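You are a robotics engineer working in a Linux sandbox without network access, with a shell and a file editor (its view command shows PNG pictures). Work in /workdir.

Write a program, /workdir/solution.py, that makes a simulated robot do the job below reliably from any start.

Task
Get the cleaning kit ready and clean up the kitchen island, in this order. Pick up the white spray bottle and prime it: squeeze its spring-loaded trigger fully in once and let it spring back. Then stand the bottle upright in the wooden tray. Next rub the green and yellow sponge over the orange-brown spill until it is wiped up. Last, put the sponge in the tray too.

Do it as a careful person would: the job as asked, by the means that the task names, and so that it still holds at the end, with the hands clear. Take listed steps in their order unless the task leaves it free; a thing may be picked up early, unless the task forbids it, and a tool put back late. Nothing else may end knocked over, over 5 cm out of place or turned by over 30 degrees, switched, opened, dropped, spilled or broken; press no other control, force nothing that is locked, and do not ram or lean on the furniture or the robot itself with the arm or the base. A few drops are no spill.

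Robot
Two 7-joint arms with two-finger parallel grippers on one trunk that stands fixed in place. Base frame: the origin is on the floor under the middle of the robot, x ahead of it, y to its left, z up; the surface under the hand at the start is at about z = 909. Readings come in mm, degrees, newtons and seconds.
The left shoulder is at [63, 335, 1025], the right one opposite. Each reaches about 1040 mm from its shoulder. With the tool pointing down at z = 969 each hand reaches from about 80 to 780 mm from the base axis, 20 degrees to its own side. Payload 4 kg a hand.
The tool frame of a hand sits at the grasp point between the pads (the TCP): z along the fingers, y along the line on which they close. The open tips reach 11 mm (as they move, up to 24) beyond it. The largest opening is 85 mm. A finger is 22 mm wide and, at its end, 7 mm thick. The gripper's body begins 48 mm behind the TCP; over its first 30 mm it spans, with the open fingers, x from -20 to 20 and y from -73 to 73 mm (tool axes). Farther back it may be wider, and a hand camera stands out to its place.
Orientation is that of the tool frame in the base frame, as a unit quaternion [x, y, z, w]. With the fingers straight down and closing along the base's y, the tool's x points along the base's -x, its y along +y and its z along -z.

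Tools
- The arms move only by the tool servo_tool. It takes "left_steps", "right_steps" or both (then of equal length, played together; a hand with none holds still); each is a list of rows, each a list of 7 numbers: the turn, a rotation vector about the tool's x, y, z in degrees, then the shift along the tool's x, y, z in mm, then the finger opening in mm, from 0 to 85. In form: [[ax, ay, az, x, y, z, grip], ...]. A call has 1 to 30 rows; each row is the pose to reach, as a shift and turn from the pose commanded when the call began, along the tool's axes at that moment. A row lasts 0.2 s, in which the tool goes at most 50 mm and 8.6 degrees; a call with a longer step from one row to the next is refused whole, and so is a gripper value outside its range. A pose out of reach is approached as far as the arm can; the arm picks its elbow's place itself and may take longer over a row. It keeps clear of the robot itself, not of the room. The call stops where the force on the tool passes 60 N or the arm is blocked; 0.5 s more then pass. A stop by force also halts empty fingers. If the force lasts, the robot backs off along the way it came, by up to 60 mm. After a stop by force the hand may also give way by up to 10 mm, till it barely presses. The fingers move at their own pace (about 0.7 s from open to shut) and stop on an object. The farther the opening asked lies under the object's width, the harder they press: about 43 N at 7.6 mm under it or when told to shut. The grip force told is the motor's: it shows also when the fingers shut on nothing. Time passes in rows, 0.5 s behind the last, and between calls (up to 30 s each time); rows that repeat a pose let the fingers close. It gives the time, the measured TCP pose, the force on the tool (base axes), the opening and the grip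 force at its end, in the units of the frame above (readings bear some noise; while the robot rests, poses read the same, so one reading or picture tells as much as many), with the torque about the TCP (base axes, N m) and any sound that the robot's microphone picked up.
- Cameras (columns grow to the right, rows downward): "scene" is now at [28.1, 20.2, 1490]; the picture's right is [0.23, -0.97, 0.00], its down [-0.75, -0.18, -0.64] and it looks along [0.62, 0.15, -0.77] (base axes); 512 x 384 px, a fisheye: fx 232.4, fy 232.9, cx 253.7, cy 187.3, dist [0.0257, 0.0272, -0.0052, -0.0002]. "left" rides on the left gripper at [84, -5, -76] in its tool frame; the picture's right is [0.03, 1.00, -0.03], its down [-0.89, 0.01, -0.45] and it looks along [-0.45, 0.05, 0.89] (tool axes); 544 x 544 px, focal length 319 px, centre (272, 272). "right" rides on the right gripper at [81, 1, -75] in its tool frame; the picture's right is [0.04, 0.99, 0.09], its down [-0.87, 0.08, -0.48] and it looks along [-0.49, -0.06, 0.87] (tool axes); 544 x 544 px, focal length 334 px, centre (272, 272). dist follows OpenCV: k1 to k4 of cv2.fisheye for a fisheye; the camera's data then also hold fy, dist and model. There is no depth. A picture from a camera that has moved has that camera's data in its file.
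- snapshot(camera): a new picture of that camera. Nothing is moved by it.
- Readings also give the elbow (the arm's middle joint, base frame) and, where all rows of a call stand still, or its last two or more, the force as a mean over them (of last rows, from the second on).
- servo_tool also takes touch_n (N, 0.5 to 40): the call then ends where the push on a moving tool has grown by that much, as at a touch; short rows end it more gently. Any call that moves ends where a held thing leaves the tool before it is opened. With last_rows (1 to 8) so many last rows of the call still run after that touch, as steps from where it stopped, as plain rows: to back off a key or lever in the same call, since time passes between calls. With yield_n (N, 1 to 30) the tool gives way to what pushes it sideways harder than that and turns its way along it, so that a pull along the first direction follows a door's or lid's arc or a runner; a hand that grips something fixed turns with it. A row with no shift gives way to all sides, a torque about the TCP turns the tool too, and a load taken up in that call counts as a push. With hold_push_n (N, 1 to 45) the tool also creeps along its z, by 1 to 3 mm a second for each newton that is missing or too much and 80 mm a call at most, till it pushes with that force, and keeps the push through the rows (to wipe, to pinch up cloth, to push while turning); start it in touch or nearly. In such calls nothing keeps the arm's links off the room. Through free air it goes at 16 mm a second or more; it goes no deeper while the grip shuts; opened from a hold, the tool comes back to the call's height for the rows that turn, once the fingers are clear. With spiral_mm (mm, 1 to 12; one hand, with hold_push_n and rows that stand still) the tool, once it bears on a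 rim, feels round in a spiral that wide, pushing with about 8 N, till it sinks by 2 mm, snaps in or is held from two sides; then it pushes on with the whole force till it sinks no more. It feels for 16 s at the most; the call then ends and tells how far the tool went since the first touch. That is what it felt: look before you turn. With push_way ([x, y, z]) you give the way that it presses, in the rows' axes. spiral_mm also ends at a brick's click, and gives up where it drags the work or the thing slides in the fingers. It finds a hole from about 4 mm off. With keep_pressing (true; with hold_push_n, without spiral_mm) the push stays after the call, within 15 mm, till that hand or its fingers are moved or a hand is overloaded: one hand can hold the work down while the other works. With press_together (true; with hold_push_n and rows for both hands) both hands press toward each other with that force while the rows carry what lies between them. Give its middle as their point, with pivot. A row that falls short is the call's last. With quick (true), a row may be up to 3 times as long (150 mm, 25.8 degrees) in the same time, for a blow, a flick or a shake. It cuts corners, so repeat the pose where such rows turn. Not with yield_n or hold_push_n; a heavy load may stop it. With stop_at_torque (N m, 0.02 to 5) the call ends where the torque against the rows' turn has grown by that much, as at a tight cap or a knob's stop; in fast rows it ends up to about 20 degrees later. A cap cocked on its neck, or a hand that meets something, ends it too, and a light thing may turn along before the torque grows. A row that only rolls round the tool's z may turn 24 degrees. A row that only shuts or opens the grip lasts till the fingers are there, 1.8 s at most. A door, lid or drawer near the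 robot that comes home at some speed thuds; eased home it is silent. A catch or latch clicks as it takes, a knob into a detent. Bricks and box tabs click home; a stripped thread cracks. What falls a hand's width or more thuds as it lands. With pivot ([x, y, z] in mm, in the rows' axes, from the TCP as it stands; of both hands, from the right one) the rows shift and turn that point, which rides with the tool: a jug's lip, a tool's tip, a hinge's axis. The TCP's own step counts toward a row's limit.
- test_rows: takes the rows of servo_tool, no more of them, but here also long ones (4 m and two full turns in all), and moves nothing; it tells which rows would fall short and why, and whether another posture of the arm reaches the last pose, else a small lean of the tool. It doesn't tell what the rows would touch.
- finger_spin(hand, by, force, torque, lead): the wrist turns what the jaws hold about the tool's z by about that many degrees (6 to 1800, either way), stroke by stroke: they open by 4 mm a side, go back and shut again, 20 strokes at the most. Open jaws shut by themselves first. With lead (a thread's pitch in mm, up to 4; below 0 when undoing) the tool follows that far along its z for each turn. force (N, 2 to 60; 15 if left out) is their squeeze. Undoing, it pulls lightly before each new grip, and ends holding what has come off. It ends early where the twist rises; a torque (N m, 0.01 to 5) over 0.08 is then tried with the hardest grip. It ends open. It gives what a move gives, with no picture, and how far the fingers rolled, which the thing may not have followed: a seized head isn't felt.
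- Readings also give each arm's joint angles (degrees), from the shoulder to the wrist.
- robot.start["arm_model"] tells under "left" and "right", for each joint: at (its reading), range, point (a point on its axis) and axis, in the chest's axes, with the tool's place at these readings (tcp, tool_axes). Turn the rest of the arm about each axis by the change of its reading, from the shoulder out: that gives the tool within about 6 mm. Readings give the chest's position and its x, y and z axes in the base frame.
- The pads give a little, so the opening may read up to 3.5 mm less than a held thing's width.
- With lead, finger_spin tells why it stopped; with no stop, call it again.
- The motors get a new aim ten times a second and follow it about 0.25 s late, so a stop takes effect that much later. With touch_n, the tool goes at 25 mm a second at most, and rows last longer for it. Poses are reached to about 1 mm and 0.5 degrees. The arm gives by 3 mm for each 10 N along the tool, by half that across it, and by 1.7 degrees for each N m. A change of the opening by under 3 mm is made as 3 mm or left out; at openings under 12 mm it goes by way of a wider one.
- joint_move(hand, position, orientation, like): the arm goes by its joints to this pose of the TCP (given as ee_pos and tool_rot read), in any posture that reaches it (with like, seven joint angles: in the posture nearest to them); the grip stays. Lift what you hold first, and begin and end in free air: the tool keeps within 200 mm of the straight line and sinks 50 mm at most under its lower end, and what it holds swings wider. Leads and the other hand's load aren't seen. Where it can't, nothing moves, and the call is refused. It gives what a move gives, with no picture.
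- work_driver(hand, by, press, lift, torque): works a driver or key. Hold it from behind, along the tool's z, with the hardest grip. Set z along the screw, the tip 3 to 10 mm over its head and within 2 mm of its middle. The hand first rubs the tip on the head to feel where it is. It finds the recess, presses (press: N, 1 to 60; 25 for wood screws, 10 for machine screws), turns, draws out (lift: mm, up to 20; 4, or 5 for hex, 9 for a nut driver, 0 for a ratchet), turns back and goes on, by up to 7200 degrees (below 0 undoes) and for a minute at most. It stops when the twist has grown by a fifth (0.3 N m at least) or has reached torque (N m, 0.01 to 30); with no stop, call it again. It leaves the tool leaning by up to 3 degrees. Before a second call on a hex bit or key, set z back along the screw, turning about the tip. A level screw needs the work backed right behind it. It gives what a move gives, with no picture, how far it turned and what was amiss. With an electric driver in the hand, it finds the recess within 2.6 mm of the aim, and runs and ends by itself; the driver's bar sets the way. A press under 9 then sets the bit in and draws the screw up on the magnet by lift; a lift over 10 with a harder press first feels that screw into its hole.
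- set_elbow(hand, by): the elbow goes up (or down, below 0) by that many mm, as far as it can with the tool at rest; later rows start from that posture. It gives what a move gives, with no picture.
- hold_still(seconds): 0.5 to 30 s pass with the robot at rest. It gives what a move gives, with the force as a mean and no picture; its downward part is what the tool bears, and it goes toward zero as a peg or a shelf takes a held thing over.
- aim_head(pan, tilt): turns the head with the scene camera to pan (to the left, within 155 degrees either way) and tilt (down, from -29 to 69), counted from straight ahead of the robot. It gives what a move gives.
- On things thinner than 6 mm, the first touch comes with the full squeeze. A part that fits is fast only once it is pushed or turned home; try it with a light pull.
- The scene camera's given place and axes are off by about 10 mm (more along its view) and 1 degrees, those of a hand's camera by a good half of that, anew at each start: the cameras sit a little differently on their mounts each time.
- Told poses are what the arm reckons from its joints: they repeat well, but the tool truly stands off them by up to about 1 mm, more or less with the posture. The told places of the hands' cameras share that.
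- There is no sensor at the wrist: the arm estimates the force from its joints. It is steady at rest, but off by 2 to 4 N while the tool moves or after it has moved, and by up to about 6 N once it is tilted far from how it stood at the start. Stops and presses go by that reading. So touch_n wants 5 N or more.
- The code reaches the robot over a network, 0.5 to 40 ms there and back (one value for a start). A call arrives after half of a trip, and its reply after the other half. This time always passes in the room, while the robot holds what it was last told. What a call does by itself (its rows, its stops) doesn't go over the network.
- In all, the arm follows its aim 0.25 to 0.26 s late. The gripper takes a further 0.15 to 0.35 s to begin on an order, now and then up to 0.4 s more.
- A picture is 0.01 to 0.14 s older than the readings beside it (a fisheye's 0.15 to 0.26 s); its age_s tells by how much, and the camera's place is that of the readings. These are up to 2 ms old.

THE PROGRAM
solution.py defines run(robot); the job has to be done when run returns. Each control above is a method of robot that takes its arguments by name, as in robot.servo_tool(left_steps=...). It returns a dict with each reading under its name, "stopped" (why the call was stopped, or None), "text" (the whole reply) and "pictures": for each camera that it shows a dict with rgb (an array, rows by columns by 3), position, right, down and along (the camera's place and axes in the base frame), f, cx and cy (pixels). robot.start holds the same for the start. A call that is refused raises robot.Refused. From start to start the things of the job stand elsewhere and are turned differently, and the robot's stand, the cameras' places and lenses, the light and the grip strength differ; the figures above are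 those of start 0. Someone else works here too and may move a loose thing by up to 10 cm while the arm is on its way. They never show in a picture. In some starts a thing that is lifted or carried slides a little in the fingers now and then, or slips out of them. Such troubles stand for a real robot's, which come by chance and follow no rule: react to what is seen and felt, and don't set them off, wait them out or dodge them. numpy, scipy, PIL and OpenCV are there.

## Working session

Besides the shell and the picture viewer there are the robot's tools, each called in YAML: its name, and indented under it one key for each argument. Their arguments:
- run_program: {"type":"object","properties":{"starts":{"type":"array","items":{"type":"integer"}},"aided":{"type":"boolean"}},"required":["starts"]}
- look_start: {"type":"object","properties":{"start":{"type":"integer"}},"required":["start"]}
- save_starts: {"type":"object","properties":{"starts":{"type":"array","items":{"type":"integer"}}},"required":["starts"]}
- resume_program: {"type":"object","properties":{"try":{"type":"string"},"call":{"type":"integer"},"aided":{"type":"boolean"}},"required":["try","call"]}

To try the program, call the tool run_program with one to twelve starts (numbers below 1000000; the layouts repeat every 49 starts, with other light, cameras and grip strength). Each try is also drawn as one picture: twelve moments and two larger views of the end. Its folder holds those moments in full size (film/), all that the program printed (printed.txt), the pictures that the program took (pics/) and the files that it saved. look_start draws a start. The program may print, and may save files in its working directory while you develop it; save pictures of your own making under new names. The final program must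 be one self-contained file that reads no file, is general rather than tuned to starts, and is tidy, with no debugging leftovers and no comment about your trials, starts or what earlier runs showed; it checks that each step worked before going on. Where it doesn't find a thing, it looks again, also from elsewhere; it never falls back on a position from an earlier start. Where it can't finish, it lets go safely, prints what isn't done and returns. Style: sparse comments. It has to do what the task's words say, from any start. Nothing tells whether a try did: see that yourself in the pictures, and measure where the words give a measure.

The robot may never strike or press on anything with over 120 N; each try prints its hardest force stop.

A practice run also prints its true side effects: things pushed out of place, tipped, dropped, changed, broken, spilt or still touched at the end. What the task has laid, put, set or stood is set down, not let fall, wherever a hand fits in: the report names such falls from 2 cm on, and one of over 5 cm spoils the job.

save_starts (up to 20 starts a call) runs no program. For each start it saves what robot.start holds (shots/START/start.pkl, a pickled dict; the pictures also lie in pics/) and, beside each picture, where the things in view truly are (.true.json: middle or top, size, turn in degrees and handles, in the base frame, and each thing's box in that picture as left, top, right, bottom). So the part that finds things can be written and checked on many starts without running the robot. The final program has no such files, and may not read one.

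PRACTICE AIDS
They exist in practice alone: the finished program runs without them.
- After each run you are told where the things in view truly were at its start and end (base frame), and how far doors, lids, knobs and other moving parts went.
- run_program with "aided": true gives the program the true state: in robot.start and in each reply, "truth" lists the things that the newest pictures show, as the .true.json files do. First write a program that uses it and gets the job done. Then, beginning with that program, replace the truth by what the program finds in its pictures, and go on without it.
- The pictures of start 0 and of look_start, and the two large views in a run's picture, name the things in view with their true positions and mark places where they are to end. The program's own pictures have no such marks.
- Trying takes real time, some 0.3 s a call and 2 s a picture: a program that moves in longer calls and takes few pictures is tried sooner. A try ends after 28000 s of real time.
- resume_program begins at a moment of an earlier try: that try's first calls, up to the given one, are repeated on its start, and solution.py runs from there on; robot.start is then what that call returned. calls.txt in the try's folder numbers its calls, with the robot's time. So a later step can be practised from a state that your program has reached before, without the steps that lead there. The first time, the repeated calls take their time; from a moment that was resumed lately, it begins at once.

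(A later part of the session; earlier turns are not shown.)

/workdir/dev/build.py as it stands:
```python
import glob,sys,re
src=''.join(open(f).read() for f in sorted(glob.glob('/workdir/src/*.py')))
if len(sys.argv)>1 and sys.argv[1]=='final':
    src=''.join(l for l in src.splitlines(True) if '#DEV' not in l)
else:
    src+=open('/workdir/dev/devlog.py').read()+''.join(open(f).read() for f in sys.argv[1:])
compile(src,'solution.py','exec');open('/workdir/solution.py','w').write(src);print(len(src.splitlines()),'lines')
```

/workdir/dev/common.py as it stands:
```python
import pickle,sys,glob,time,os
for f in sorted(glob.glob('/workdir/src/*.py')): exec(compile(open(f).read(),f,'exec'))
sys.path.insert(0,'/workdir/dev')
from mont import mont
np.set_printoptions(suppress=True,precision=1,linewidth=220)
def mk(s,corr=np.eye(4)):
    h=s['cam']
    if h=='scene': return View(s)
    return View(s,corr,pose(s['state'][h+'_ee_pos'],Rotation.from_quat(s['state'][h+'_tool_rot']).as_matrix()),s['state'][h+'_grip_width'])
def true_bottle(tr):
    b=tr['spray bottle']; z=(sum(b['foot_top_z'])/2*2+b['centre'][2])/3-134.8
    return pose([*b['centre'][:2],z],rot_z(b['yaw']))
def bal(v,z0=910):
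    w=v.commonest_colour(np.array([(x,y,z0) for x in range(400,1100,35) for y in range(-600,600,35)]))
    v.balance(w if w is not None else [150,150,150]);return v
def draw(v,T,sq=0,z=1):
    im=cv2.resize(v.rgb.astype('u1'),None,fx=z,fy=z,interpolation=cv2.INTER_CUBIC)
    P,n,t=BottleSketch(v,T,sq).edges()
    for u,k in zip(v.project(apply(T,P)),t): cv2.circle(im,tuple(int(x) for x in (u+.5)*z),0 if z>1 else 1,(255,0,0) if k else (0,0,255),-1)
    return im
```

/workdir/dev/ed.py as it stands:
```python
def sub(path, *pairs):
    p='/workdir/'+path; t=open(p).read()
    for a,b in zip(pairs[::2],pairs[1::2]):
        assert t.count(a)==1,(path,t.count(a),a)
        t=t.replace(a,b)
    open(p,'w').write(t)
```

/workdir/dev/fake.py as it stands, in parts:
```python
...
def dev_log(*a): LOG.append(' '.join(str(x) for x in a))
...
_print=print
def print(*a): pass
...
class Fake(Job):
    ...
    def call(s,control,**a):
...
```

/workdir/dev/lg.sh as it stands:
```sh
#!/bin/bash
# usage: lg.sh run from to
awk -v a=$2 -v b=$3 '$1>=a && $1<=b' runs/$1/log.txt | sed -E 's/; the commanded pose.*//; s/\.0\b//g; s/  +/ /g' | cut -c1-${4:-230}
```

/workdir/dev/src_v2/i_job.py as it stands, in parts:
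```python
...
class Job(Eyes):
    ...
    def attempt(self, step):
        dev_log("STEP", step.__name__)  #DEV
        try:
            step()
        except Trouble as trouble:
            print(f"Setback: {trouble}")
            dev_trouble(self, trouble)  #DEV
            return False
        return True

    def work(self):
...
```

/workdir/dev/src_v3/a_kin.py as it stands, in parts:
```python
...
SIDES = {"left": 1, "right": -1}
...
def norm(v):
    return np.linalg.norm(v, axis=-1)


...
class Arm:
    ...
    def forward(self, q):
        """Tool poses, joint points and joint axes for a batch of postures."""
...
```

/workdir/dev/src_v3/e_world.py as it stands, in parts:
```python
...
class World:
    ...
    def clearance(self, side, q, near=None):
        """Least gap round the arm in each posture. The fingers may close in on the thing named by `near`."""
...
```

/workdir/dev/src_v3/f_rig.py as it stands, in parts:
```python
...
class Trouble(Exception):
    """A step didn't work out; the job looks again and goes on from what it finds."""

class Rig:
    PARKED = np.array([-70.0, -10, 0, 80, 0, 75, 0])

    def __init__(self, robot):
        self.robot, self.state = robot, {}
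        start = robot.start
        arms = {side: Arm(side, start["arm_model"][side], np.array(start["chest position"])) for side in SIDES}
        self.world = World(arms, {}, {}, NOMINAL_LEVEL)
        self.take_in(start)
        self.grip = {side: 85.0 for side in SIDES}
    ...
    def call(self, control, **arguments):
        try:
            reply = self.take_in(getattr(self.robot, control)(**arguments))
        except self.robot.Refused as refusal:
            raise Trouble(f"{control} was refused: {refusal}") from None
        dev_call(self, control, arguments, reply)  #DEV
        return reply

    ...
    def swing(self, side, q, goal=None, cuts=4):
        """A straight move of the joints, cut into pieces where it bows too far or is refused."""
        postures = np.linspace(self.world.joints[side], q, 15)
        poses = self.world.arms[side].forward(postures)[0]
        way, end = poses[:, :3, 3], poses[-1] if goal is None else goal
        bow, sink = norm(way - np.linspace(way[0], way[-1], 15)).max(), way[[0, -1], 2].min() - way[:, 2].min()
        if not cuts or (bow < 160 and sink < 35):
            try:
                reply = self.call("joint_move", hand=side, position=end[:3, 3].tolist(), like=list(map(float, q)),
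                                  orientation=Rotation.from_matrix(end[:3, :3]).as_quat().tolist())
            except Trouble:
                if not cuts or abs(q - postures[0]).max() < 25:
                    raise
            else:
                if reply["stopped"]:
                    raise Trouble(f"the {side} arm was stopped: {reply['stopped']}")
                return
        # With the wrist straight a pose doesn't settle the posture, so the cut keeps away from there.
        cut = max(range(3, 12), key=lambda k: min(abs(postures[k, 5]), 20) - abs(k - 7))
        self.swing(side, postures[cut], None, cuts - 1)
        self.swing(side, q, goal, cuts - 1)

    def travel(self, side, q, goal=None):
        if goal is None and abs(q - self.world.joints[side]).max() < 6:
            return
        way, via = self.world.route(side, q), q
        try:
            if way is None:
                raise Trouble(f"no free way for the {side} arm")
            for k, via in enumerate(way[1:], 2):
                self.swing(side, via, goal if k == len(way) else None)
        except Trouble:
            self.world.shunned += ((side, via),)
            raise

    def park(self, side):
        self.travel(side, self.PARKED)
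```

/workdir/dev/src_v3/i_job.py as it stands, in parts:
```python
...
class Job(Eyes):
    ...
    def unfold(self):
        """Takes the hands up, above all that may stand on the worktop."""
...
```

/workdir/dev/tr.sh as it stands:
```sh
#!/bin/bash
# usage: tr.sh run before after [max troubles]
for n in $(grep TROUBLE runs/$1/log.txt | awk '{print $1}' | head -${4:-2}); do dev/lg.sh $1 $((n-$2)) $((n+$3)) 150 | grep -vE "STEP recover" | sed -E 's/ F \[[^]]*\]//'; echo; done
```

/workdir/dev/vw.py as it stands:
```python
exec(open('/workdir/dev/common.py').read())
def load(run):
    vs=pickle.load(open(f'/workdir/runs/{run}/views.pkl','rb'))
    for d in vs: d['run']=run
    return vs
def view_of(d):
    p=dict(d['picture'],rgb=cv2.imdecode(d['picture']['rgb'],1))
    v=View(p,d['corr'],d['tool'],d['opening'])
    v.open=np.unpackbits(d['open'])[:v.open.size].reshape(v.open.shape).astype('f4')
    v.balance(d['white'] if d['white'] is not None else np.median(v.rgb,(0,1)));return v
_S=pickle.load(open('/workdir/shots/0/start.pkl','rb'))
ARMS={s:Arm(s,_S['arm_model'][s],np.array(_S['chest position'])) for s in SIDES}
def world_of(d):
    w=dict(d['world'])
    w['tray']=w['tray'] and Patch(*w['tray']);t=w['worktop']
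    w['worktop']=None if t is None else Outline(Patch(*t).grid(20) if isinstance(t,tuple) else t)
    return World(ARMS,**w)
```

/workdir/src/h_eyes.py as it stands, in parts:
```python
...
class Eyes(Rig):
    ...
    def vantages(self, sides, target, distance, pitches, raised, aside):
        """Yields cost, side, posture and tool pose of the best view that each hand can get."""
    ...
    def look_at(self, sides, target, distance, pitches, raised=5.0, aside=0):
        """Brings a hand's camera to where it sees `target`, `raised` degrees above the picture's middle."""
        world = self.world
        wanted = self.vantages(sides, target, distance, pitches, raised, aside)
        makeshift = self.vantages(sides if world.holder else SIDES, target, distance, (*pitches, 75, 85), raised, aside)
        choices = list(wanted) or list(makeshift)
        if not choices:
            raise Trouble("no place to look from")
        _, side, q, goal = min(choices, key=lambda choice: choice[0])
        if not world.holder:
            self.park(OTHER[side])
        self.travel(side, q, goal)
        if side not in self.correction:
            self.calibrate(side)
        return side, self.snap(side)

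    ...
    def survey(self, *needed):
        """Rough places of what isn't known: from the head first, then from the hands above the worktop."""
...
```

```bash
cd /workdir && grep -h "LOW GRASP" runs/018*/log.txt; dev/tr.sh 018_start119 7 5 | cut -c1-210; for s in 101 109 127; do echo == $s; dev/tr.sh 018_start$s 4 12 | cut -c1-170; done; cat /tmp/f1.txt
```

```text
 97   212 LOW GRASP 5
 94   195 LOW GRASP 6
 94   206 LOW GRASP 5
 75   162 LOW GRASP 5
 90   187 LOW GRASP 5
 72   158 LOW GRASP 6
 91 190 . servo l [609.5 -246.6 943.8] q [32, 50, -4, 71, 112, -31, -86] w 40.80 6.30 
 92 197 . servo l [706.3 -241.9 934.2] q [31, 61, 6, 48, 114, -44, -96] w 41.60 8.50 {'hold_push_n': 6.8} 
 93 203 . servo l [743.6 -279.6 933.4] q [32, 75, 17, 17, 115, -55, -115] w 41.60 8.50 {'hold_push_n': 6.8} 
 94 205 . servo l [630.8 -306.3 933.4] q [42, 57, 9, 58, 106, -37, -93] w 41.60 8.90 {'hold_push_n': 6.8} 
 95 206 . servo l [627 -308.1 1000.5] q [44, 54, 15, 53, 112, -44, -106] w 40.80 6.70 
 96 207 . servo l [630.1 -306.6 1011] q [44, 53, 15, 53, 112, -43, -105] w 40.80 5.90 
 97 209 . joint l [730.5 -322.8 1158.9] q [44, 52, 12, 48, 92, -19, -87] w 40.80 6.50 
 98 210 . joint l [755.9 -309.1 1196.3] q [44, 51, 11, 46, 87, -11, -82] w 40.80 6.30 
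 98 210 TROUBLE joint_move was refused: it found no way there; nothing moved
 99 210 load true-assumed [1.9 -3.7 -1] yaw 55.81 tilt None 
 99 210 truth [('spray bottle', [748, 692, 1050], -163, 0), ('sponge', [771, -324, 1185], None, None)]
100 211 . servo l [756 -309.4 1196] q [44, 51, 11, 46, 87, -11, -82] w 40.80 6.60 
100 211 STEP handle_sponge
101 214 . joint l [609.6 -246.2 1010.4] q [35, 45, 1, 67, 118, -37, -98] w 40.80 6.40 
102 215 . servo l [609.9 -246.8 955.5] q [33, 49, -2, 71, 112, -33, -88] w 40.80 6.40 
103 216 . servo l [609.8 -246.9 943.4] q [32, 50, -4, 72, 110, -31, -85] w 40.80 6.10 

103 216 . servo l [609.8 -246.9 943.4] q [32, 50, -4, 72, 110, -31, -85] w 40.80 6.10 
104 222 . servo l [706.7 -241 932.1] q [31, 62, 6, 48, 114, -44, -96] w 41.60 9.30 {'hold_push_n': 7.8} 
105 229 . servo l [742.9 -278.8 931.2] q [32, 75, 17, 19, 115, -55, -115] w 41.60 9.00 {'hold_push_n': 7.8} 
106 231 . servo l [631.1 -305.1 930.5] q [42, 57, 10, 58, 106, -36, -93] w 41.60 9.10 {'hold_push_n': 7.8} 
107 232 . servo l [626.5 -307.3 1000] q [44, 54, 16, 53, 112, -44, -106] w 40.80 6.80 
108 233 . servo l [630.5 -305.8 1010.4] q [44, 53, 16, 53, 112, -43, -105] w 40.80 6.30 
109 235 . joint l [707 -305 1157.1] q [44, 47, 11, 56, 87, -20, -83] w 40.80 6.50 
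110 236 . joint l [725.9 -286.3 1186.6] q [44, 45, 10, 57, 78, -13, -75] w 40.80 6.40 
110 236 TROUBLE joint_move was refused: it found no way there; nothing moved
111 236 load true-assumed [1.9 -3.3 -0.4] yaw 54.24 tilt None 
111 236 truth [('spray bottle', [748, 692, 1050], -163, 0), ('sponge', [740, -301, 1175], None, None)]
112 237 . servo l [726 -286.3 1186.6] q [44, 45, 10, 57, 78, -13, -75] w 40.80 6.60 
113 239 . joint l [740.8 -290.5 1192.9] q [43, 47, 7, 55, 66, -8, -62] w 40.80 6.50 
114 241 . joint l [765.6 -302.4 1165.5] q [47, 53, 7, 44, 38, 8, -38] w 40.80 6.40 
115 242 . joint l [758.8 -313.3 1138.7] q [47, 55, 5, 40, 30, 14, -29] w 40.80 6.50 

== 101
109 239 . servo r [487.5 -278.5 929.3] q [-22, 39, 3, 99, 130, -79, -36] w 42.70 8.80 {'hold_push_n': 12} 
110 243 . servo r [507.5 -248.7 929.1] q [-19, 40, 2, 98, 127, -77, -38] w 42.30 9.00 {'hold_push_n': 12} 
111 244 . servo r [508.8 -249.1 1002.5] q [-18, 33, 3, 94, 129, -83, -47] w 42.00 6.20 
112 248 . joint r [714 -318.3 1225.5] q [-9, 11, 1, 100, 82, -26, -28] w 42.00 6.70 
113 249 . joint r [705 -352.8 1258.2] q [-7, 7, 2, 101, 74, -15, -25] w 42.00 6.70 
113 249 TROUBLE joint_move was refused: it found no way there; nothing moved
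114 249 load true-assumed [4.1 0.4 -0.8] yaw -30.75 tilt None 
114 249 truth [('spray bottle', [570, 329, 1048], 122, 0), ('sponge', [725, -356, 1248], None, None)]
115 250 . servo r [705.2 -352.7 1258.1] q [-7, 7, 2, 101, 74, -15, -25] w 42.00 6.40 
115 250 STEP handle_sponge
116 255 . joint r [508.7 -307.6 1006.2] q [-25, 35, 2, 89, 133, -89, -46] w 42.00 6.30 
117 256 . servo r [509.1 -308.2 949.1] q [-25, 40, 2, 92, 132, -84, -40] w 42.00 5.90 
118 258 . servo r [508.7 -308.2 938.9] q [-25, 41, 2, 92, 132, -83, -39] w 42.00 6.90 
119 264 . servo r [487.4 -278.2 931.1] q [-22, 39, 3, 99, 130, -79, -36] w 42.30 8.20 {'hold_push_n': 10.3} 
120 268 . servo r [507.1 -248.2 931.1] q [-19, 40, 2, 98, 127, -77, -39] w 42.30 8.30 {'hold_push_n': 10.3} 
121 269 . servo r [508.2 -249 1003.4] q [-18, 33, 3, 94, 129, -83, -47] w 42.00 5.90 
122 272 . joint r [333.6 -402.1 1130] q [-30, -7, 3, 100, 162, -85, -92] w 42.00 5.40 
123 272 stain 0 1.00
123 272 STEP handle_sponge
124 277 . joint r [441 206.7 1040] q [38, 24, -9, 101, 102, -18, -84] w 42.00 6.20 

== 109
110 248 . servo l [716.9 -165.7 933.9] q [25, 58, 7, 56, 110, -49, -87] w 42.50 8.40 {'hold_push_n': 12} 
111 250 . servo l [719.5 -163.8 1003] q [27, 54, 11, 51, 114, -54, -97] w 41.60 5.80 
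112 251 . servo l [717.3 -165.6 1007.8] q [27, 54, 11, 51, 113, -54, -96] w 41.60 6.50 
113 254 . joint l [832.6 -181.9 1181.9] q [29, 50, 7, 48, 89, -24, -74] w 41.60 6.20 
114 255 . joint l [856.6 -163.5 1220.1] q [29, 50, 6, 47, 83, -15, -68] w 41.60 6.20 
114 255 TROUBLE joint_move was refused: it found no way there; nothing moved
115 255 load true-assumed [4.4 -2.8 -0.3] yaw 52.20 tilt None 
115 255 truth [('spray bottle', [697, 595, 1050], 152, 0), ('sponge', [875, -176, 1211], None, None)]
116 256 . servo l [856.7 -163.5 1219.8] q [29, 50, 6, 47, 83, -15, -68] w 41.60 5.90 
116 256 STEP handle_sponge
117 257 . joint l [848.4 -169.7 1198.4] q [32, 49, 6, 50, 76, -9, -66] w 41.60 6.30 
118 259 . joint l [787.7 -175.8 1096.8] q [39, 46, 0, 61, 71, 13, -74] w 41.60 6.10 
119 260 . joint l [752.2 -171.2 1058] q [40, 46, -3, 65, 70, 22, -78] w 41.60 6.40 
120 261 . joint l [698.4 -159.4 1009.2] q [45, 44, -2, 70, 63, 30, -79] w 41.60 6.50 
121 263 . servo l [698.2 -159.1 952.6] q [49, 48, 4, 74, 70, 24, -90] w 41.60 6.10 
122 264 . servo l [697.8 -159.2 942.4] q [49, 49, 4, 74, 69, 24, -91] w 42.00 6.30 
123 270 . servo l [649.4 -250.6 933.3] q [58, 55, 5, 64, 63, 31, -89] w 42.50 7.70 {'hold_push_n': 10.7} 
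124 275 . servo l [653.4 -151.6 932.8] q [62, 47, 21, 84, 73, 15, -105] w 42.50 8.10 {'hold_push_n': 10.7} 
125 276 . servo l [655.3 -147.6 1002.6] q [54, 40, 9, 80, 62, 25, -85] w 41.60 5.70 
126 277 . servo l [653.3 -151.9 1008.8] q [54, 40, 9, 80, 62, 25, -85] w 41.60 6.10 

== 127
105 221 . servo r [456.4 -335 932.6] q [-30, 39, 3, 99, 135, -83, -32] w 42.20 8.20 {'hold_push_n': 7.3} 
106 227 . servo r [476.5 -294.6 931.6] q [-24, 39, 3, 99, 131, -80, -35] w 42.20 8.80 {'hold_push_n': 7.3} 
107 228 . servo r [477.6 -294.9 1005.2] q [-24, 31, 4, 96, 132, -87, -43] w 41.10 6.10 
108 232 . joint r [687.4 -323.9 1228] q [-11, 8, 1, 102, 89, -28, -34] w 41.10 5.30 
109 234 . joint r [679.6 -349 1267.3] q [-9, 4, 0, 104, 80, -17, -32] w 41.10 5.80 
109 234 TROUBLE joint_move was refused: it found no way there; nothing moved
110 234 load true-assumed [6.9 -0.6 -2.3] yaw -31.54 tilt None SLID
110 234 truth [('spray bottle', [884, 464, 1048], -180, 0), ('sponge', [703, -352, 1255], None, None)]
111 235 . servo r [680.4 -349.8 1266.7] q [-9, 4, 0, 104, 80, -17, -32] w 41.10 5.40 
111 235 STEP handle_sponge
112 240 . joint r [478.4 -356.1 1008.1] q [-32, 35, 1, 89, 137, -92, -43] w 41.10 6.10 
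113 241 . servo r [478.7 -355.2 952.1] q [-32, 40, 1, 92, 136, -86, -37] w 41.10 5.50 
114 242 . servo r [478.2 -355 940.9] q [-32, 40, 1, 93, 136, -85, -36] w 41.50 6.40 
115 249 . servo r [456.9 -335.8 932.9] q [-30, 39, 3, 99, 135, -83, -33] w 42.20 8.30 {'hold_push_n': 6.8} 
116 255 . servo r [477 -295.5 932.6] q [-25, 39, 3, 99, 131, -80, -35] w 42.20 7.80 {'hold_push_n': 6.8} 
117 256 . servo r [478.1 -295 1005.8] q [-24, 31, 3, 96, 132, -87, -43] w 41.10 6.30 
118 260 . joint r [300 -425.8 1131.8] q [-47, -13, 1, 106, 157, -84, -91] w 41.10 5.60 
119 260 stain 0 1.00
119 260 STEP handle_sponge
120 266 . joint r [847.2 -254.7 1439.1] q [-2, 25, 0, 64, 74, -21, -40] w 41.10 5.90 
121 267 . joint r [881.7 -219.3 1429.4] q [3, 30, 0, 59, 63, -13, -33] w 41.10 5.50 
```

```bash
cd /workdir && python3 - <<'E'
import sys; sys.path.insert(0,'dev')
from ed import sub
sub('src/f_rig.py','''            raise Trouble(f"{control} was refused''','''            dev_log("refused", self.world.joints[arguments.get("hand", "left")], np.array(arguments.get("like", []))) #DEV
            raise Trouble(f"{control} was refused''')
E
cat dev/exp_ref.py; sed -n 108,122p runs/018_start101/calls.txt | cut -c1-330; grep -h -B1 -A1 -i refus runs/017_start47/calls.txt | cut -c1-330; dev/tr.sh 018_start119 12 14 | tail -28 | cut -c1-170
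```

```text
def run(robot):
    job = Rig.__new__(Rig)
    import pickle
    S = robot.start
    print([k for k in S if k in ('arm_model', 'pictures')], S['left_joint angles'])
    arm = Arm('left', S['arm_model']['left'], np.array(S['chest position']))
    def go(q, like=True):
        T = arm.forward(np.array(q, float))[0][0]
        a = dict(like=list(map(float, q))) if like else {}
        try:
            r = robot.joint_move(hand='left', position=T[:3, 3].tolist(), orientation=Rotation.from_matrix(T[:3, :3]).as_quat().tolist(), **a)
            print('ok ', q, like, np.round(r['left_joint angles'])); return True
        except robot.Refused as e:
            print('REF', q, like, T[:3, 3].round(), e); return False
    home = [-37, 12, 4, 73, 33, 12, -28]
    for q, like in (([-22.8, 27.8, 0.3, 68.8, 57.5, -27.7, -47.5], True), ([-22.8, 27.8, 0.3, 68.8, 57.5, -27.7, -47.5], False),
                    ([-37, 12, 4, 73, 33, -20, -28], True), ([-37, 12, 4, 73, 0, -20, 0], True), ([-22.8, 27.8, 0.3, 68.8, 57.5, 27.7, -47.5], True),
                    ([-22.8, 27.8, 0.3, 68.8, 57.5, -45, -47.5], True), ([-22.8, 27.8, 0.3, 68.8, 30, -27.7, -27.5], True), ([-22.8, 27.8, 0.3, 85, 57.5, -27.7, -47.5], True)):
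        if go(q, like): go(home)
108 232.8 s servo_tool
109 239.3 s servo_tool
110 242.8 s servo_tool
111 244.1 s servo_tool
112 247.8 s joint_move
113 249.1 s joint_move
114 249.1 s snapshot
115 250.2 s servo_tool
116 255.1 s joint_move
117 256.4 s servo_tool
118 257.5 s servo_tool
119 264.0 s servo_tool
120 267.5 s servo_tool
121 268.8 s servo_tool
122 271.9 s joint_move
103 216 . servo l [609.8 -246.9 943.4] q [32, 50, -4, 72, 110, -31, -85] w 40.80 6.10 
104 222 . servo l [706.7 -241 932.1] q [31, 62, 6, 48, 114, -44, -96] w 41.60 9.30 {'hold_push_n': 7.8} 
105 229 . servo l [742.9 -278.8 931.2] q [32, 75, 17, 19, 115, -55, -115] w 41.60 9.00 {'hold_push_n': 7.8} 
106 231 . servo l [631.1 -305.1 930.5] q [42, 57, 10, 58, 106, -36, -93] w 41.60 9.10 {'hold_push_n': 7.8} 
107 232 . servo l [626.5 -307.3 1000] q [44, 54, 16, 53, 112, -44, -106] w 40.80 6.80 
108 233 . servo l [630.5 -305.8 1010.4] q [44, 53, 16, 53, 112, -43, -105] w 40.80 6.30 
109 235 . joint l [707 -305 1157.1] q [44, 47, 11, 56, 87, -20, -83] w 40.80 6.50 
110 236 . joint l [725.9 -286.3 1186.6] q [44, 45, 10, 57, 78, -13, -75] w 40.80 6.40 
110 236 TROUBLE joint_move was refused: it found no way there; nothing moved
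111 236 load true-assumed [1.9 -3.3 -0.4] yaw 54.24 tilt None 
111 236 truth [('spray bottle', [748, 692, 1050], -163, 0), ('sponge', [740, -301, 1175], None, None)]
112 237 . servo l [726 -286.3 1186.6] q [44, 45, 10, 57, 78, -13, -75] w 40.80 6.60 
113 239 . joint l [740.8 -290.5 1192.9] q [43, 47, 7, 55, 66, -8, -62] w 40.80 6.50 
114 241 . joint l [765.6 -302.4 1165.5] q [47, 53, 7, 44, 38, 8, -38] w 40.80 6.40 
115 242 . joint l [758.8 -313.3 1138.7] q [47, 55, 5, 40, 30, 14, -29] w 40.80 6.50 
116 244 . joint l [737.2 -335.2 1098.9] q [48, 57, 3, 36, 16, 21, -15] w 40.80 6.90 
117 246 . joint l [649.4 -399.8 1034.7] q [50, 62, 1, 27, -8, 36, 7] w 40.80 6.00 
118 252 . servo l [650.1 -400.7 940] q [49, 65, -1, 38, -8, 22, 10] w 41.30 7.40 {'touch_n': 6} !! stopped in row 26 (left hand): the
118 252 lowered [0.6 -0.8 -0.5]
119 253 . servo l [649.5 -400 938.8] q [49, 65, -1, 38, -8, 21, 10] w 75.90 0.10 
120 255 . servo l [649 -400 1034.7] q [50, 62, 0, 28, -7, 35, 7] w 75.90 0.10 
121 256 . servo l [649.7 -399.6 1033.6] q [49, 62, 0, 28, -7, 35, 8] w 85.30 0.10 
121 256 STEP take_sponge
122 258 . joint l [576.6 -313.3 1079] q [52, 52, 0, 29, 3, 62, -6] w 85.30 0.00 
123 258 sponge B [746.4 691.6 -162.2] e [-1.6 -0.4] S [656.2 -408.7 -55] e [0.2 0.3] T [688.8 617.5 61.3] e [-0.2 5.5] [453.7 279.5] spill [682.2 -272
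123 258 plan left [-9.4 0 29.2] [0.8 0 -0.6] [49.1 52.3 0.1 48.4 -11.1 25.9 13.5]
124 262 . joint l [623.1 -361 1041.8] q [48, 52, -1, 48, -8, 26, 12] w 85.30 0.10 
```

```bash
cd /workdir && grep -n -A8 -B10 "TROUBLE the sponge" runs/018_start119/log.txt | cut -c1-170; cat > dev/exp_ref.py <<'E'

def run(robot):
    job = Job(robot)
    job.unfold()
    for s in SIDES: job.park(s)
    w = job.world; arm = w.arms['right']; rng = np.random.default_rng(int(robot.start['left_ee_pos'][0])); out = []
    while len(out) < 250:
        q0 = w.joints['right']
        q = rng.uniform([-50, -15, -15, 50, -150, -90, -120], [20, 40, 15, 115, 150, 90, 120])
        if abs(q[5]) < 12: continue
        if rng.random() < .5: q = q0 + (q - q0) * rng.uniform(.2, .7)
        P = np.linspace(q0, q, 15); T = arm.forward(P)[0]; way = T[:, :3, 3]
        bow, sink = norm(way - np.linspace(way[0], way[-1], 15)).max(), way[[0, -1], 2].min() - way[:, 2].min()
        if way[:, 2].min() < 1260 or bow > 160 or sink > 35 or w.clearance('right', P).min() < 30: continue
        try:
            t0 = job.state['t']
            r = job.call('joint_move', hand='right', position=T[-1, :3, 3].tolist(), like=list(map(float, q)), orientation=Rotation.from_matrix(T[-1, :3, :3]).as_quat().tolist())
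            out.append((q0, q, w.joints['right'], bow, sink, r['t'] - t0))
        except Trouble as e:
            out.append((q0, q, str(e), bow, sink, 0))
    pickle.dump(out, open('ref.pkl', 'wb'))
E
python3 dev/build.py dev/exp_ref.py
```

```text
145-129   267 STEP handle_sponge
146-130   268   . servo l [651.4 -401.1 1007.7] q [49, 63, 0, 30, -7, 31, 9] w 41.60 5.60 F [-4.8 0.1 -0.3]  
147-131   273   . joint l [611.0 -246.6 1011.6] q [32, 45, -3, 68, -58, 35, 81] w 41.60 5.60 F [-3.7 0.0 -1.3]  
148-132   274   . servo l [612.2 -247.9 956.6] q [29, 50, -9, 71, -62, 29, 90] w 41.60 5.40 F [-4.5 0.9 -0.6]  
149-133   275   . servo l [611.7 -247.4 944.8] q [28, 51, -11, 71, -63, 28, 92] w 41.60 5.70 F [-4.3 -0.5 1.8]  
150-134   282   . servo l [708.1 -241.2 936.1] q [27, 61, -6, 49, -53, 38, 80] w 41.30 8.00 F [-0.2 1.3 5.5] {'hold_push_n': 6.4} 
151-135   288   . servo l [746.0 -277.8 935.5] q [29, 74, -3, 21, -45, 49, 64] w 41.30 8.20 F [-9.8 -0.9 7.4] {'hold_push_n': 6.4} 
152-136   290   . servo l [633.6 -306.1 936.1] q [32, 58, -13, 58, -50, 25, 78] w 41.30 8.20 F [0.0 3.1 6.5] {'hold_push_n': 6.4} 
153-137   292   . servo l [629.0 -308.5 1003.6] q [35, 53, -7, 54, -45, 33, 66] w 39.70 6.50 F [-3.9 1.3 -0.8]  
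154-138   294   . servo l [633.7 -305.9 1011.9] q [34, 53, -7, 53, -45, 34, 66] w 32.70 8.40 F [-4.9 -0.1 -0.9]  
155:138   294 TROUBLE the sponge has slipped
156-139   294 load true-assumed [2.8 -4.8 -3.3] yaw 74.30 tilt None 
157-139   294 truth [('spray bottle', [748.0, 692.0, 1050.0], -163.0, 0), ('sponge', [638.0, -320.0, 990.0], None, None)]
158-139   294 STEP recover
159-140   295   . servo l [633.6 -305.9 1011.5] q [34, 53, -7, 53, -45, 34, 66] w 41.30 5.80 F [-4.9 0.2 -1.5]  
160-140   295 STEP handle_sponge
161-141   296   . joint l [611.3 -246.9 1011.6] q [32, 45, -4, 68, -59, 34, 82] w 41.60 6.10 F [-4.6 0.1 -1.7]  
162-142   298   . servo l [612.6 -247.5 958.6] q [29, 49, -9, 71, -62, 29, 89] w 41.60 5.80 F [-4.5 0.8 -1.3]  
163-143   299   . servo l [610.3 -247.4 944.5] q [29, 50, -11, 72, -63, 27, 92] w 41.60 5.60 F [-4.6 0.2 1.8]  
2072 lines
```

run_program:
  starts: [0,1]
  aided: true

```text
start 0: the program ran to its end; ended at 948 s after 256 calls; force stops 0; side effects: sponge was laid on the spill, not wiped over it; picture: runs/019_start0/film.png
truly, at the start (base frame, mm): spray bottle middle [835.0, 45.0, 1043.0], turned -41.0 degrees; spray bottle trigger middle [807.0, 69.0, 1134.0], turned to -0.0 degrees (shut 0.0, open 20.0); serving tray top [520.0, 230.0, 918.0], turned -64.0 degrees; sponge middle [353.0, -87.0, 925.0]; wooden tray middle [520.0, 230.0, 935.0], turned -64.0 degrees
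truly, at the end (base frame, mm): spray bottle middle [835.0, 45.0, 1043.0], turned -41.0 degrees; spray bottle trigger middle [807.0, 69.0, 1134.0], turned to -0.0 degrees (shut 0.0, open 20.0); serving tray top [520.0, 230.0, 918.0], turned -64.0 degrees; sponge middle [353.0, -87.0, 925.0]
truly, parts that move: spray bottle trigger turns from 0 (shut) to 20 (open) degrees: -0 at the start, -0 to -0 on the way, -0 at the end

start 1: the program ran to its end; ended at 978 s after 256 calls; force stops 0; side effects: sponge was laid on the spill, not wiped over it; picture: runs/019_start1/film.png
truly, at the start (base frame, mm): spray bottle middle [766.0, -5.0, 1050.0], turned 65.0 degrees; sponge middle [496.0, -294.0, 931.0]
truly, at the end (base frame, mm): spray bottle middle [766.0, -5.0, 1050.0], turned 65.0 degrees; spray bottle trigger middle [750.0, -38.0, 1140.0], turned to -0.0 degrees (shut 0.0, open 20.0); serving tray top [680.0, 382.0, 923.0], turned -82.0 degrees; sponge middle [496.0, -294.0, 931.0]
truly, parts that move: spray bottle trigger turns from 0 (shut) to 20 (open) degrees: -0 at the start, -0 to -0 on the way, -0 at the end
```

```bash
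cd /workdir && cat > /tmp/a.py <<'E'
exec(open('/workdir/dev/vw.py').read())
np.set_printoptions(precision=0)
O=sum((pickle.load(open(f,'rb')) for f in glob.glob('/workdir/runs/019*/ref.pkl')),[])
print(len(O),sum(isinstance(o[2],str) for o in O),'cross',sum(o[0][5]*o[1][5]<0 for o in O))
for q0,q,r,bow,sink,t in O:
    if isinstance(r,str): print('REF',q0,q,int(bow),int(sink),r[22:50])
for q0,q,r,bow,sink,t in O:
    if not isinstance(r,str) and abs(r-q).max()>6: print('OFF',q0,q,r,int(bow),int(sink),t)
E
python3 /tmp/a.py | head -70; cat /tmp/f1.txt
```

```text
500 34 cross 150
REF [-35.  -3.  -1.  75.  75.  44. -41.] [-14.  23.  -7.  62.  50. -25.  18.] 109 14 : it found no way there; not
REF [-10.  13.   1.  76.  40.  14. -21.] [ -2.  24. -13.  74.  25. -70. -92.] 102 0 : it found no way there; not
REF [-11. -12.   5.  86. -10.  16. -53.] [ -9.   4. -12. 112.  46. -55.  33.] 96 0 : it found no way there; not
REF [-11. -12.   5.  86. -10.  16. -53.] [-39.  29.  -6.  82.  20. -72.  53.] 69 0 : it found no way there; not
REF [-29. -10.  14.  64.  75.  74. -27.] [-39.  -8.   2.  85. 126.  82. -92.] 35 0 : it found no way there; not
REF [ -8.   7.   0.  86.  49.   9. -58.] [-16.  -0.  -4. 113.  46. -85. -54.] 73 0 : it found no way there; not
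REF [ 12.   4. -17.  57. -13.  56. 113.] [  8.  10. -11. 101. -45. -42. -93.] 105 0 : it found no way there; not
REF [-12.  -6.   9.  78.  92.  70. -28.] [ 15.   8.   5.  94. 130.  47.  92.] 74 0 : it found no way there; not
REF [-23.  12.  -3.  70.  47.  17.  43.] [-44.  -3.  13.  99.  55. -69.  91.] 52 0 : it found no way there; not
REF [-8. -1. -3. 87. 48. -2. 45.] [ 15.  25.  -9.  75.  21. -77.  14.] 94 0 : it found no way there; not
REF [ -12.  -13.  -12.  107. -108.  -14.   64.] [-15.  10.  -7. 107.  18. -38.  26.] 89 0 : it found no way there; not
REF [-32.   3. -11.  64.  -0.  27.  73.] [-11.   5.   0.  81. -60. -17.  53.] 58 0 : it found no way there; not
REF [-34.   7.   8.  65. -62. -72.  72.] [ -6.  18.   9.  67. -40. -76. -12.] 30 0 : it found no way there; not
REF [ -46.   22.   13.   55. -105.  -37.  -22.] [-38.  28.   9.  76.   1. -42.  31.] 80 0 : it found no way there; not
REF [ -46.   22.   13.   55. -105.  -37.  -22.] [-48.   9.   2.  91.   4. -79. -49.] 119 0 : it found no way there; not
REF [-41.   4.   6.  62. -24.  32. -79.] [-29.   4.   5.  75. -53.   5. -69.] 18 0 : it found no way there; not
REF [-41.   4.   6.  62. -24.  32. -79.] [ -7.  18.  13.  80. -76. -89.  87.] 140 0 : it found no way there; not
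REF [  4.  -7.  -6.  64. 144. -27. -88.] [-37.  11. -10.  93. 140.  68. -67.] 144 0 : it found no way there; not
REF [  5.  -2.   7.  65. 116. -24. -59.] [-11.   2.   7.  78.  47. -51. -13.] 50 20 : it found no way there; not
REF [ -2.   2.  14.  72. 109. -34.  -7.] [-16.  29.  -2.  58.  31. -73. -14.] 101 1 : it found no way there; not
REF [-6.  8. -6. 79. 49. 21. 24.] [-27.  16.  -5.  84.  19. -18. -62.] 34 9 : it found no way there; not
REF [-32.   6.  -3.  67. -61.  44.   4.] [-25.  24.   5.  70. -67. -33.   9.] 63 0 : it found no way there; not
REF [ -15.    3.   -2.   75. -111.  -72.   -1.] [ -7.  -8.   2. 109.   1. -67.  96.] 132 0 : it found no way there; not
REF [-10.   4.  -4.  55.  22.  36. -32.] [-15.  -6. -14.  90.   3. -19.  82.] 28 0 : it found no way there; not
REF [-28.   6.  -1.  66. -76. -42. -21.] [-20.   9.   4.  85.  11. -46.  13.] 61 0 : it found no way there; not
REF [-23.  -8.  -2.  78. -73. -35.  21.] [-22.   0.  -4.  83. -10. -34.  17.] 27 0 : it found no way there; not
REF [-15.   4.  -5.  92. -55.  -7.  51.] [ -8.  11.  -3.  99.  -8. -34.  70.] 30 3 : it found no way there; not
REF [ -5.  11.  11.  84.  50.  -5. -60.] [-38.  25.  -4.  76.   1. -80.  83.] 102 0 : it found no way there; not
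REF [-23.  11.   5.  99.   7. -16. -75.] [ -37.   35.    6.   96.  -47.  -83. -115.] 87 0 : it found no way there; not
REF [ -2.   2.  16. 102.  38. -36. -53.] [ 10.  18.   8. 102. -13. -58.  -5.] 28 0 : it found no way there; not
REF [-13.   8.  -1.  71. -20.  11.  35.] [-27.  24.   5.  61.  54. -42. -23.] 90 0 : it found no way there; not
REF [-23.   2.  -1.  75. -41.  36.  36.] [-19.  30.  -3.  76. -19. -45.  29.] 60 3 : it found no way there; not
REF [-22. -10.  -8.  87. -60.  54. -14.] [-35.  -9.  -2. 113. -38. -58. -19.] 154 1 : it found no way there; not
REF [-24.   2.  -5.  81. -71.  22. -25.] [ -9.  24.   5. 108. -35. -77.  67.] 130 15 : it found no way there; not
OFF [-67. -10.   2.  80.   1.  75.  -1.] [-27.   1.  10.  76.  78.  82. -10.] [-37.   1.  -1.  76.  78.  82. -10.] 71 3 4.600000000000001
OFF [-35.  -3.  -1.  75.  75.  44. -41.] [-19.   2.   7.  89.  83.  10. -77.] [-30.   2.  -4.  89.  82.  10. -76.] 27 0 2.5999999999999943
OFF [-30.   2.  -4.  89.  82.  10. -76.] [ -28.  -11.   -7.   70.   36.  -24. -104.] [ -21.  -11.   -3.   70.   35.  -23. -101.] 63 0 3.1000000000000014
OFF [-26.  10.   7.  89.  43. -14. -40.] [ -9.  13.   8.  87.  64.  -1. -55.] [ -8.  13.   9.  87.  53.  -0. -44.] 8 0 2.3999999999999986
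OFF [-18.   8.   9.  88.   6. -16.  -7.] [-40.  -0.  -5.  63. -25. -51.  52.] [-28.  -0.   7.  64. -25. -50.  52.] 69 0 4.400000000000006
OFF [  3.  22.  -0.  65.   7. -54. -18.] [-28.   0.   1.  75.  84. -22. -77.] [-19.  -0.  10.  75.  85. -22. -77.] 61 0 4.5
OFF [-21. -12.  -0.  72.  79. -25.  16.] [-12.  -3.   1.  80.  61. -14.  30.] [-19.  -2.  -5.  80.  62. -15.  28.] 12 0 1.7000000000000028
OFF [-24.   9.  -1.  58. -91. -42.  24.] [-35.  -1.  -4.  79.  36. -32.  -8.] [-26.  -1.   5.  80.  36. -33.  -8.] 112 0 7.099999999999994
OFF [-21.   8.  -1.  90.  34.  -8.  25.] [-14.  11.  -4.  79.  -8.  -1.   0.] [-15.  11.  -5.  78.  -2.  -1.  -6.] 7 0 2.6999999999999886
OFF [-45.  -2.   8.  84.  45.  40. -80.] [-46.   9.  10.  94.  83.   1. -94.] [-43.   9.  13.  94.  75.   0. -86.] 41 0 2.6999999999999886
OFF [ -6.  10.  -2.  75. -53.   3. -59.] [-10.   1.  -5.  93. -48. -47.  35.] [ -2.   1.   4.  93. -48. -46.  34.] 27 0 5.599999999999966
OFF [-26.   4.  -0.  93. 100.  56.  34.] [-8. -4. -5. 78. 93. 61. 25.] [-14.  -4. -11.  78.  92.  60.  25.] 15 0 1.8000000000000114
OFF [-20.  19.  -0.  72.  94.   9.  58.] [-15.  15.  -0.  82.  27.   0.  21.] [-16.  15.  -1.  81.  34.   0.  13.] 13 0 4.199999999999989
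OFF [  2.  14.  -8.  63. -44.  26. 108.] [  10.    3.  -14.   66. -106.   63.   58.] [   3.    3.  -22.   65. -105.   62.   58.] 70 0 3.8000000000000114
OFF [20. -5. -2. 64. 73. 51. 28.] [-49.  -0. -14.  73.  66.  82. -58.] [-26.  -1.   9.  73.  66.  82. -58.] 93 0 5.099999999999966
OFF [ 1. 13. -3. 66. 24. -7. 14.] [-41.  -0.  -3.  67.  -2. -77. -41.] [-30.  -0.   8.  68.  -2. -77. -41.] 110 0 4.399999999999977
OFF [  6.   4.   2. 104.  10. -35.  46.] [-18.  -1.  -4.  92. -19.  26.  75.] [ -5.  -1.   9.  93. -17.  26.  74.] 53 0 3.7000000000000455
OFF [  3.   2.  -9.  77.  48.  10. -43.] [-22.   1.  -9.  64.  43.  23. -32.] [-10.   0.   4.  64.  42.  23. -31.] 23 0 2.3999999999999773
OFF [-26.  16.  -5.  74.  93.  17. -69.] [10. -1. -6. 91. 38. 25.  0.] [  2.  -0. -14.  91.  39.  24.  -1.] 39 0 4.2000000000000455
OFF [ -6.  -4.  -5.  75. -27. -38.  66.] [-29.   4. -10.  61.  39.  41. -12.] [-21.   4.  -2.  62.  38.  41. -12.] 137 0 4.699999999999932
OFF [  10.   -4.    6.   57. -136.   87.   53.] [-13.  -2.   4.  68. -69.  46.  -6.] [ -4.  -2.  12.  68. -68.  46.  -6.] 112 0 4.100000000000023
OFF [ -8.  -8.  13.  74. -82.   6. -24.] [-18.  -1.  10.  68. -96. -12. -33.] [-11.  -2.  17.  68. -96. -12. -32.] 8 0 1.6999999999999318
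OFF [-11.  -2.  17.  68. -96. -12. -32.] [-28.   2.  -1.  98.  -1. -25. -48.] [-12.   1.  15.  98.  -2. -25. -48.] 39 0 5.400000000000091
OFF [-11.  12.   1.  74.  76. -22. -53.] [-43.  -0.  -8.  73.  57. -42.  -9.] [-30.  -0.   4.  73.  58. -42.  -9.] 23 0 3.0
OFF [-14.   8.   3.  73.  28.  -4.  25.] [-11.  20.   1.  69.  -1. -48.  73.] [134. -27. 124.  70.   7. -48.  97.] 35 0 7.100000000000023
OFF [22. -1. 26. 81. 54.  9. 49.] [  7.   0.  11.  76. -41.  12.   1.] [ 22.  -0.  27.  77. -43.  12.   3.] 18 8 5.300000000000068
OFF [-20.   9.  -2.  67.  -3.  15.   1.] [ -8.  -2.   2.  98. -48.  29.  -6.] [-14.  -2.  -5.  97. -49.  29.  -6.] 25 0 3.0
OFF [-32.  -1.  -7.  71.  12.  41.  45.] [  8.  -1.  -1.  50.  61. -30. -53.] [-10.  -1. -18.  50.  62. -30. -55.] 135 0 5.699999999999932
OFF [-10.   3. -15.  68. -12. -56. -12.] [  8.  -1. -14.  95.  -3. -42.   3.] [ -0.  -0. -22.  95.  -3. -42.   3.] 30 0 2.1000000000000227
OFF [-13.   5. -12.  92. -54. -56. -42.] [ -3.   7.  -7.  84.  29.   2. -57.] [ -0.   7.  -4.  84.  17.   2. -45.] 102 0 4.699999999999932
OFF [ 16.  14.  14.  60. 125. -13. 109.] [-38.   1. -15.  84.  89.  43.  18.] [-26.   1.  -3.  84.  89.  43.  18.] 99 0 5.299999999999997
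OFF [-26.   1.  -3.  84.  89.  43.  18.] [ -25.    4.    7.   62.    7.  -25. -104.] [ -32.    4.   -1.   62.    6.  -25. -101.] 129 3 6.799999999999997
OFF [-7. -6.  7. 71. 68. 24. 10.] [-20.  -0.   8.  72.  40.  -5.  40.] [-10.  -0.  18.  72.  45.  -5.  35.] 18 8 2.200000000000003
OFF [ -13.    6.    1.   82.   77.  -17. -114.] [ -36.   27.   -3.   68.  119.    4. -111.] [ -35.   27.   -1.   68.  128.    3. -121.] 35 0 3.8000000000000114
OFF [ -2.   9.   6.  72.  36. -53.  16.] [-18.   1. -11.  99.  35. -48.  31.] [ -2.   0.   5.  99.  35. -48.  31.] 13 0 2.1000000000000227
296 21 FAIL 2 (6, 'servo@41') {'no way to take the sponge': 15}
329 8 FAIL 0 (99, '') {"a hand's camera doesn't see its fingers": 15}
434 21 FAIL 2 (6, 'servo@47') {'no way to take the sponge': 15}
```

```bash
cd /workdir && grep -h -o "q \[[^]]*\].*LIKE.*" runs/01[2-8]*/log.txt | sed 's/w .*LIKE/LIKE/' | head -20; python3 - <<'E'
import sys; sys.path.insert(0,'dev')
from ed import sub
sub('src/f_rig.py','''class Rig:
''','''class NoWay(Trouble):
    """The robot didn't take the way that was asked of it."""


class Rig:
''','''raise Trouble(f"{control} was refused''','''raise NoWay(f"{control} was refused''',
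'''            except Trouble:
                if not cuts or''','''            except NoWay:
                if not cuts or''',
'''was stopped: {reply['stopped']}")
                return
''','''was stopped: {reply['stopped']}")
                if abs(self.world.joints[side] - q).max() > 60:
                    raise NoWay(f"the {side} arm took another posture")
                return
''',
'''    def travel(self, side, q, goal=None):
''','''    def travel(self, side, q, goal=None, detours=2):
''',
'''        except Trouble:
            self.world.shunned += ((side, via),)
            raise
''','''        except Trouble as trouble:
            self.world.shunned += ((side, via),)
            if not detours or not isinstance(trouble, NoWay):
                raise
            self.travel(side, q, goal, detours - 1)
''')
E
export OMP_NUM_THREADS=1; python3 dev/fake.py 329 330 1; head -30 /tmp/fake.log
```

```text
q [-25, 2, -11, 101, 3, 19, -2] LIKE [-12, 2, 0, 101, 0, 19, 0] 
q [-5, 0, -15, 100, 0, 41, 3] LIKE [10, 0, 0, 100, 0, 41, 4] 
q [-16, 1, -12, 71, 3, 68, -2] LIKE [-4, 0, 0, 72, 2, 68, -1] 
q [10, 0, 14, 72, 3, 67, -2] LIKE [-5, 0, -1, 72, 3, 67, -2] 
q [8, 0, 12, 72, 3, 68, -1] LIKE [-5, 0, -1, 72, 3, 68, -2] 
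q [9, 0, 13, 72, 3, 68, -2] LIKE [-5, 0, -1, 71, 3, 68, -2] 
q [-16, 0, -12, 72, 2, 67, -1] LIKE [-4, 0, 0, 72, 2, 67, -1] 
q [-16, 0, -12, 72, 2, 68, -1] LIKE [-4, 0, 0, 72, 2, 67, -1] 
q [9, 0, 12, 72, 3, 68, -2] LIKE [-5, 0, -1, 72, 3, 67, -2] 
q [-18, 1, -14, 71, 3, 68, -2] LIKE [-4, 0, 0, 72, 2, 68, -1] 
q [8, 0, 12, 72, 3, 68, -1] LIKE [-5, 0, -2, 72, 3, 68, -2] 
q [-21, 1, -18, 71, 3, 68, -2] LIKE [-4, 0, 0, 72, 2, 68, -1] 
q [13, 0, 17, 72, 2, 68, -1] LIKE [-4, 0, 0, 72, 2, 68, -1] 
q [-18, 0, -15, 71, 3, 68, -2] LIKE [-4, 0, 0, 72, 2, 68, -1] 
q [12, 0, 16, 73, 2, 67, -1] LIKE [-5, 0, -1, 72, 3, 68, -2] 
q [13, 0, 17, 72, 2, 68, -2] LIKE [-4, 0, 0, 72, 2, 68, -1] 
q [-17, 0, -12, 72, 2, 67, -1] LIKE [-5, 0, 0, 72, 2, 68, -1] 
q [10, 0, 14, 72, 2, 68, -1] LIKE [-5, 0, -1, 72, 3, 68, -2] 
q [13, 0, 17, 72, 3, 68, -2] LIKE [-5, 0, -1, 72, 3, 68, -2] 
q [-18, -1, -11, 76, 0, 64, 0] LIKE [-6, -2, 0, 77, 0, 64, 0] 
329 8 FAIL 0 (99, '') {"a hand's camera doesn't see its fingers": 15}
B [ 401.6 -193.   909.5] 87.0 S [412.8 -35.8 909.5] 24.0 T [631.3 584.2 909.5] -68.0 sp [ 585.6 -238.6  909.5]
done 1 [0.  0.  2.9]
STEP unfold
1 servo_tool left [ 343.4  251.7 1249. ] [-50.   4. -71.  67.   4. 111. 160.]
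2 servo_tool right [ 287.8 -519.5 1249. ] [ -18.   -0.   22.   69.   -0.  111. -140.]
3 joint_move left [ 445.   222.3 1293.1] [ 15. -10.   0.  80.   0.  75.   0.]
4 joint_move right [ 368.1 -584.6 1293.1] [-40. -10.   0.  80.  -0.  75.   0.]
STEP study_tray
5 joint_move left [ 197.9  705.3 1293.1] [-70. -10.   0.  80.  -0.  75.   0.]
6 joint_move right [ 197.9 -705.2 1293.1] [-70. -10.   0.  80.  -0.  75.   0.]
8 joint_move left [ 424.2  494.2 1270.8] [-20. -16.   0.  93.   6.  61.  -6.]
STEP take_bottle
9 joint_move left [ 429.4   22.4 1143.1] [  0.  22.   0. 110. -80.  85. 133.]
10 joint_move left [ 357.2    5.2 1260.2] [ 17. -11.   0. 105. -57.  60.  76.]
11 joint_move left [ 320.2    9.7 1207.8] [ 39. -17.   0. 108. -22.  46.  31.]
12 joint_move left [ 292.1  -21.9 1260.2] [ 62. -22.   0. 112.  13.  32. -13.]
13 joint_move left [ 351.    -0.4 1188.6] [ 35.  -6.   0.  98. -24.  58.  39.]
14 joint_move left [ 427.7    8.4 1260.2] [  8.  10.   0.  84. -60.  84.  92.]
TROUBLE a hand's camera doesn't see its fingers
STEP recover
STEP take_bottle
15 joint_move left [ 429.4   22.4 1143.1] [  0.  22.   0. 110. -80.  85. 133.]
16 joint_move left [ 357.2    5.2 1260.2] [ 17. -11.   0. 105. -57.  60.  76.]
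17 joint_move left [ 320.2    9.7 1207.8] [ 39. -17.   0. 108. -22.  46.  31.]
18 joint_move left [ 292.1  -21.9 1260.2] [ 62. -22.   0. 112.  13.  32. -13.]
19 joint_move left [ 351.    -0.4 1188.6] [ 35.  -6.   0.  98. -24.  58.  39.]
20 joint_move left [ 427.7    8.4 1260.2] [  8.  10.   0.  84. -60.  84.  92.]
TROUBLE a hand's camera doesn't see its fingers
STEP recover
STEP take_bottle
21 joint_move left [ 429.4   22.4 1143.1] [  0.  22.   0. 110. -80.  85. 133.]
22 joint_move left [ 357.2    5.2 1260.2] [ 17. -11.   0. 105. -57.  60.  76.]
```

```bash
cd /workdir && python3 - <<'E'
import sys; sys.path.insert(0,'dev')
from ed import sub
sub('src/h_eyes.py','''        wanted = self.vantages(sides, target, distance, pitches, raised, aside)
        makeshift = self.vantages(sides if world.holder else SIDES, target, distance, (*pitches, 75, 85), raised, aside)
        choices = list(wanted) or list(makeshift)
''','''        choices = (list(self.vantages(sides, target, distance, pitches, raised, aside))
                   or list(self.vantages(sides, target, distance, (70, 80, 90, 100, 40, 30), raised, aside)))
''')
E
cat > /tmp/a.py <<'E'
import sys; sys.argv=sys.argv[:1]
exec(open('/workdir/dev/fake.py').read())
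j=Fake(0,0);j.unfold();j.survey('tray');j.world.bottle=None
for nm,d,p,r,z in (('tray',520,(65,55,45),12.,0),('cal',400,(55,45,65,35),5.,135)):
  _print(nm)
  for x in range(250,1101,75):
    _print(x,''.join('#' if list(j.vantages(['left'],np.array([x,y,909.+z]),d,p,r,0)) else '+' if list(j.vantages(['left'],np.array([x,y,909.+z]),d,(70,80,90,100,40,30),r,0)) else '.' for y in range(800,-901,-100)))
E
export OMP_NUM_THREADS=1; python3 /tmp/a.py; cat /tmp/f1.txt
```

```text
tray
250 #++....++########+
325 ##++..++#########+
400 ###+++++#########+
475 ####++###########+
550 ##################
625 #################+
700 #################+
775 #################+
850 ################++
925 ###############+++
1000 ###############+++
1075 ##############++++
cal
250 ##++...++#########
325 ##++++++##########
400 ###++++###########
475 ##################
550 ##################
625 ##################
700 ##################
775 ##################
850 ##################
925 #################+
1000 #################+
1075 ################+.
296 21 FAIL 2 (6, 'servo@41') {'no way to take the sponge': 15}
329 8 FAIL 0 (99, '') {"a hand's camera doesn't see its fingers": 15}
434 21 FAIL 2 (6, 'servo@47') {'no way to take the sponge': 15}
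```

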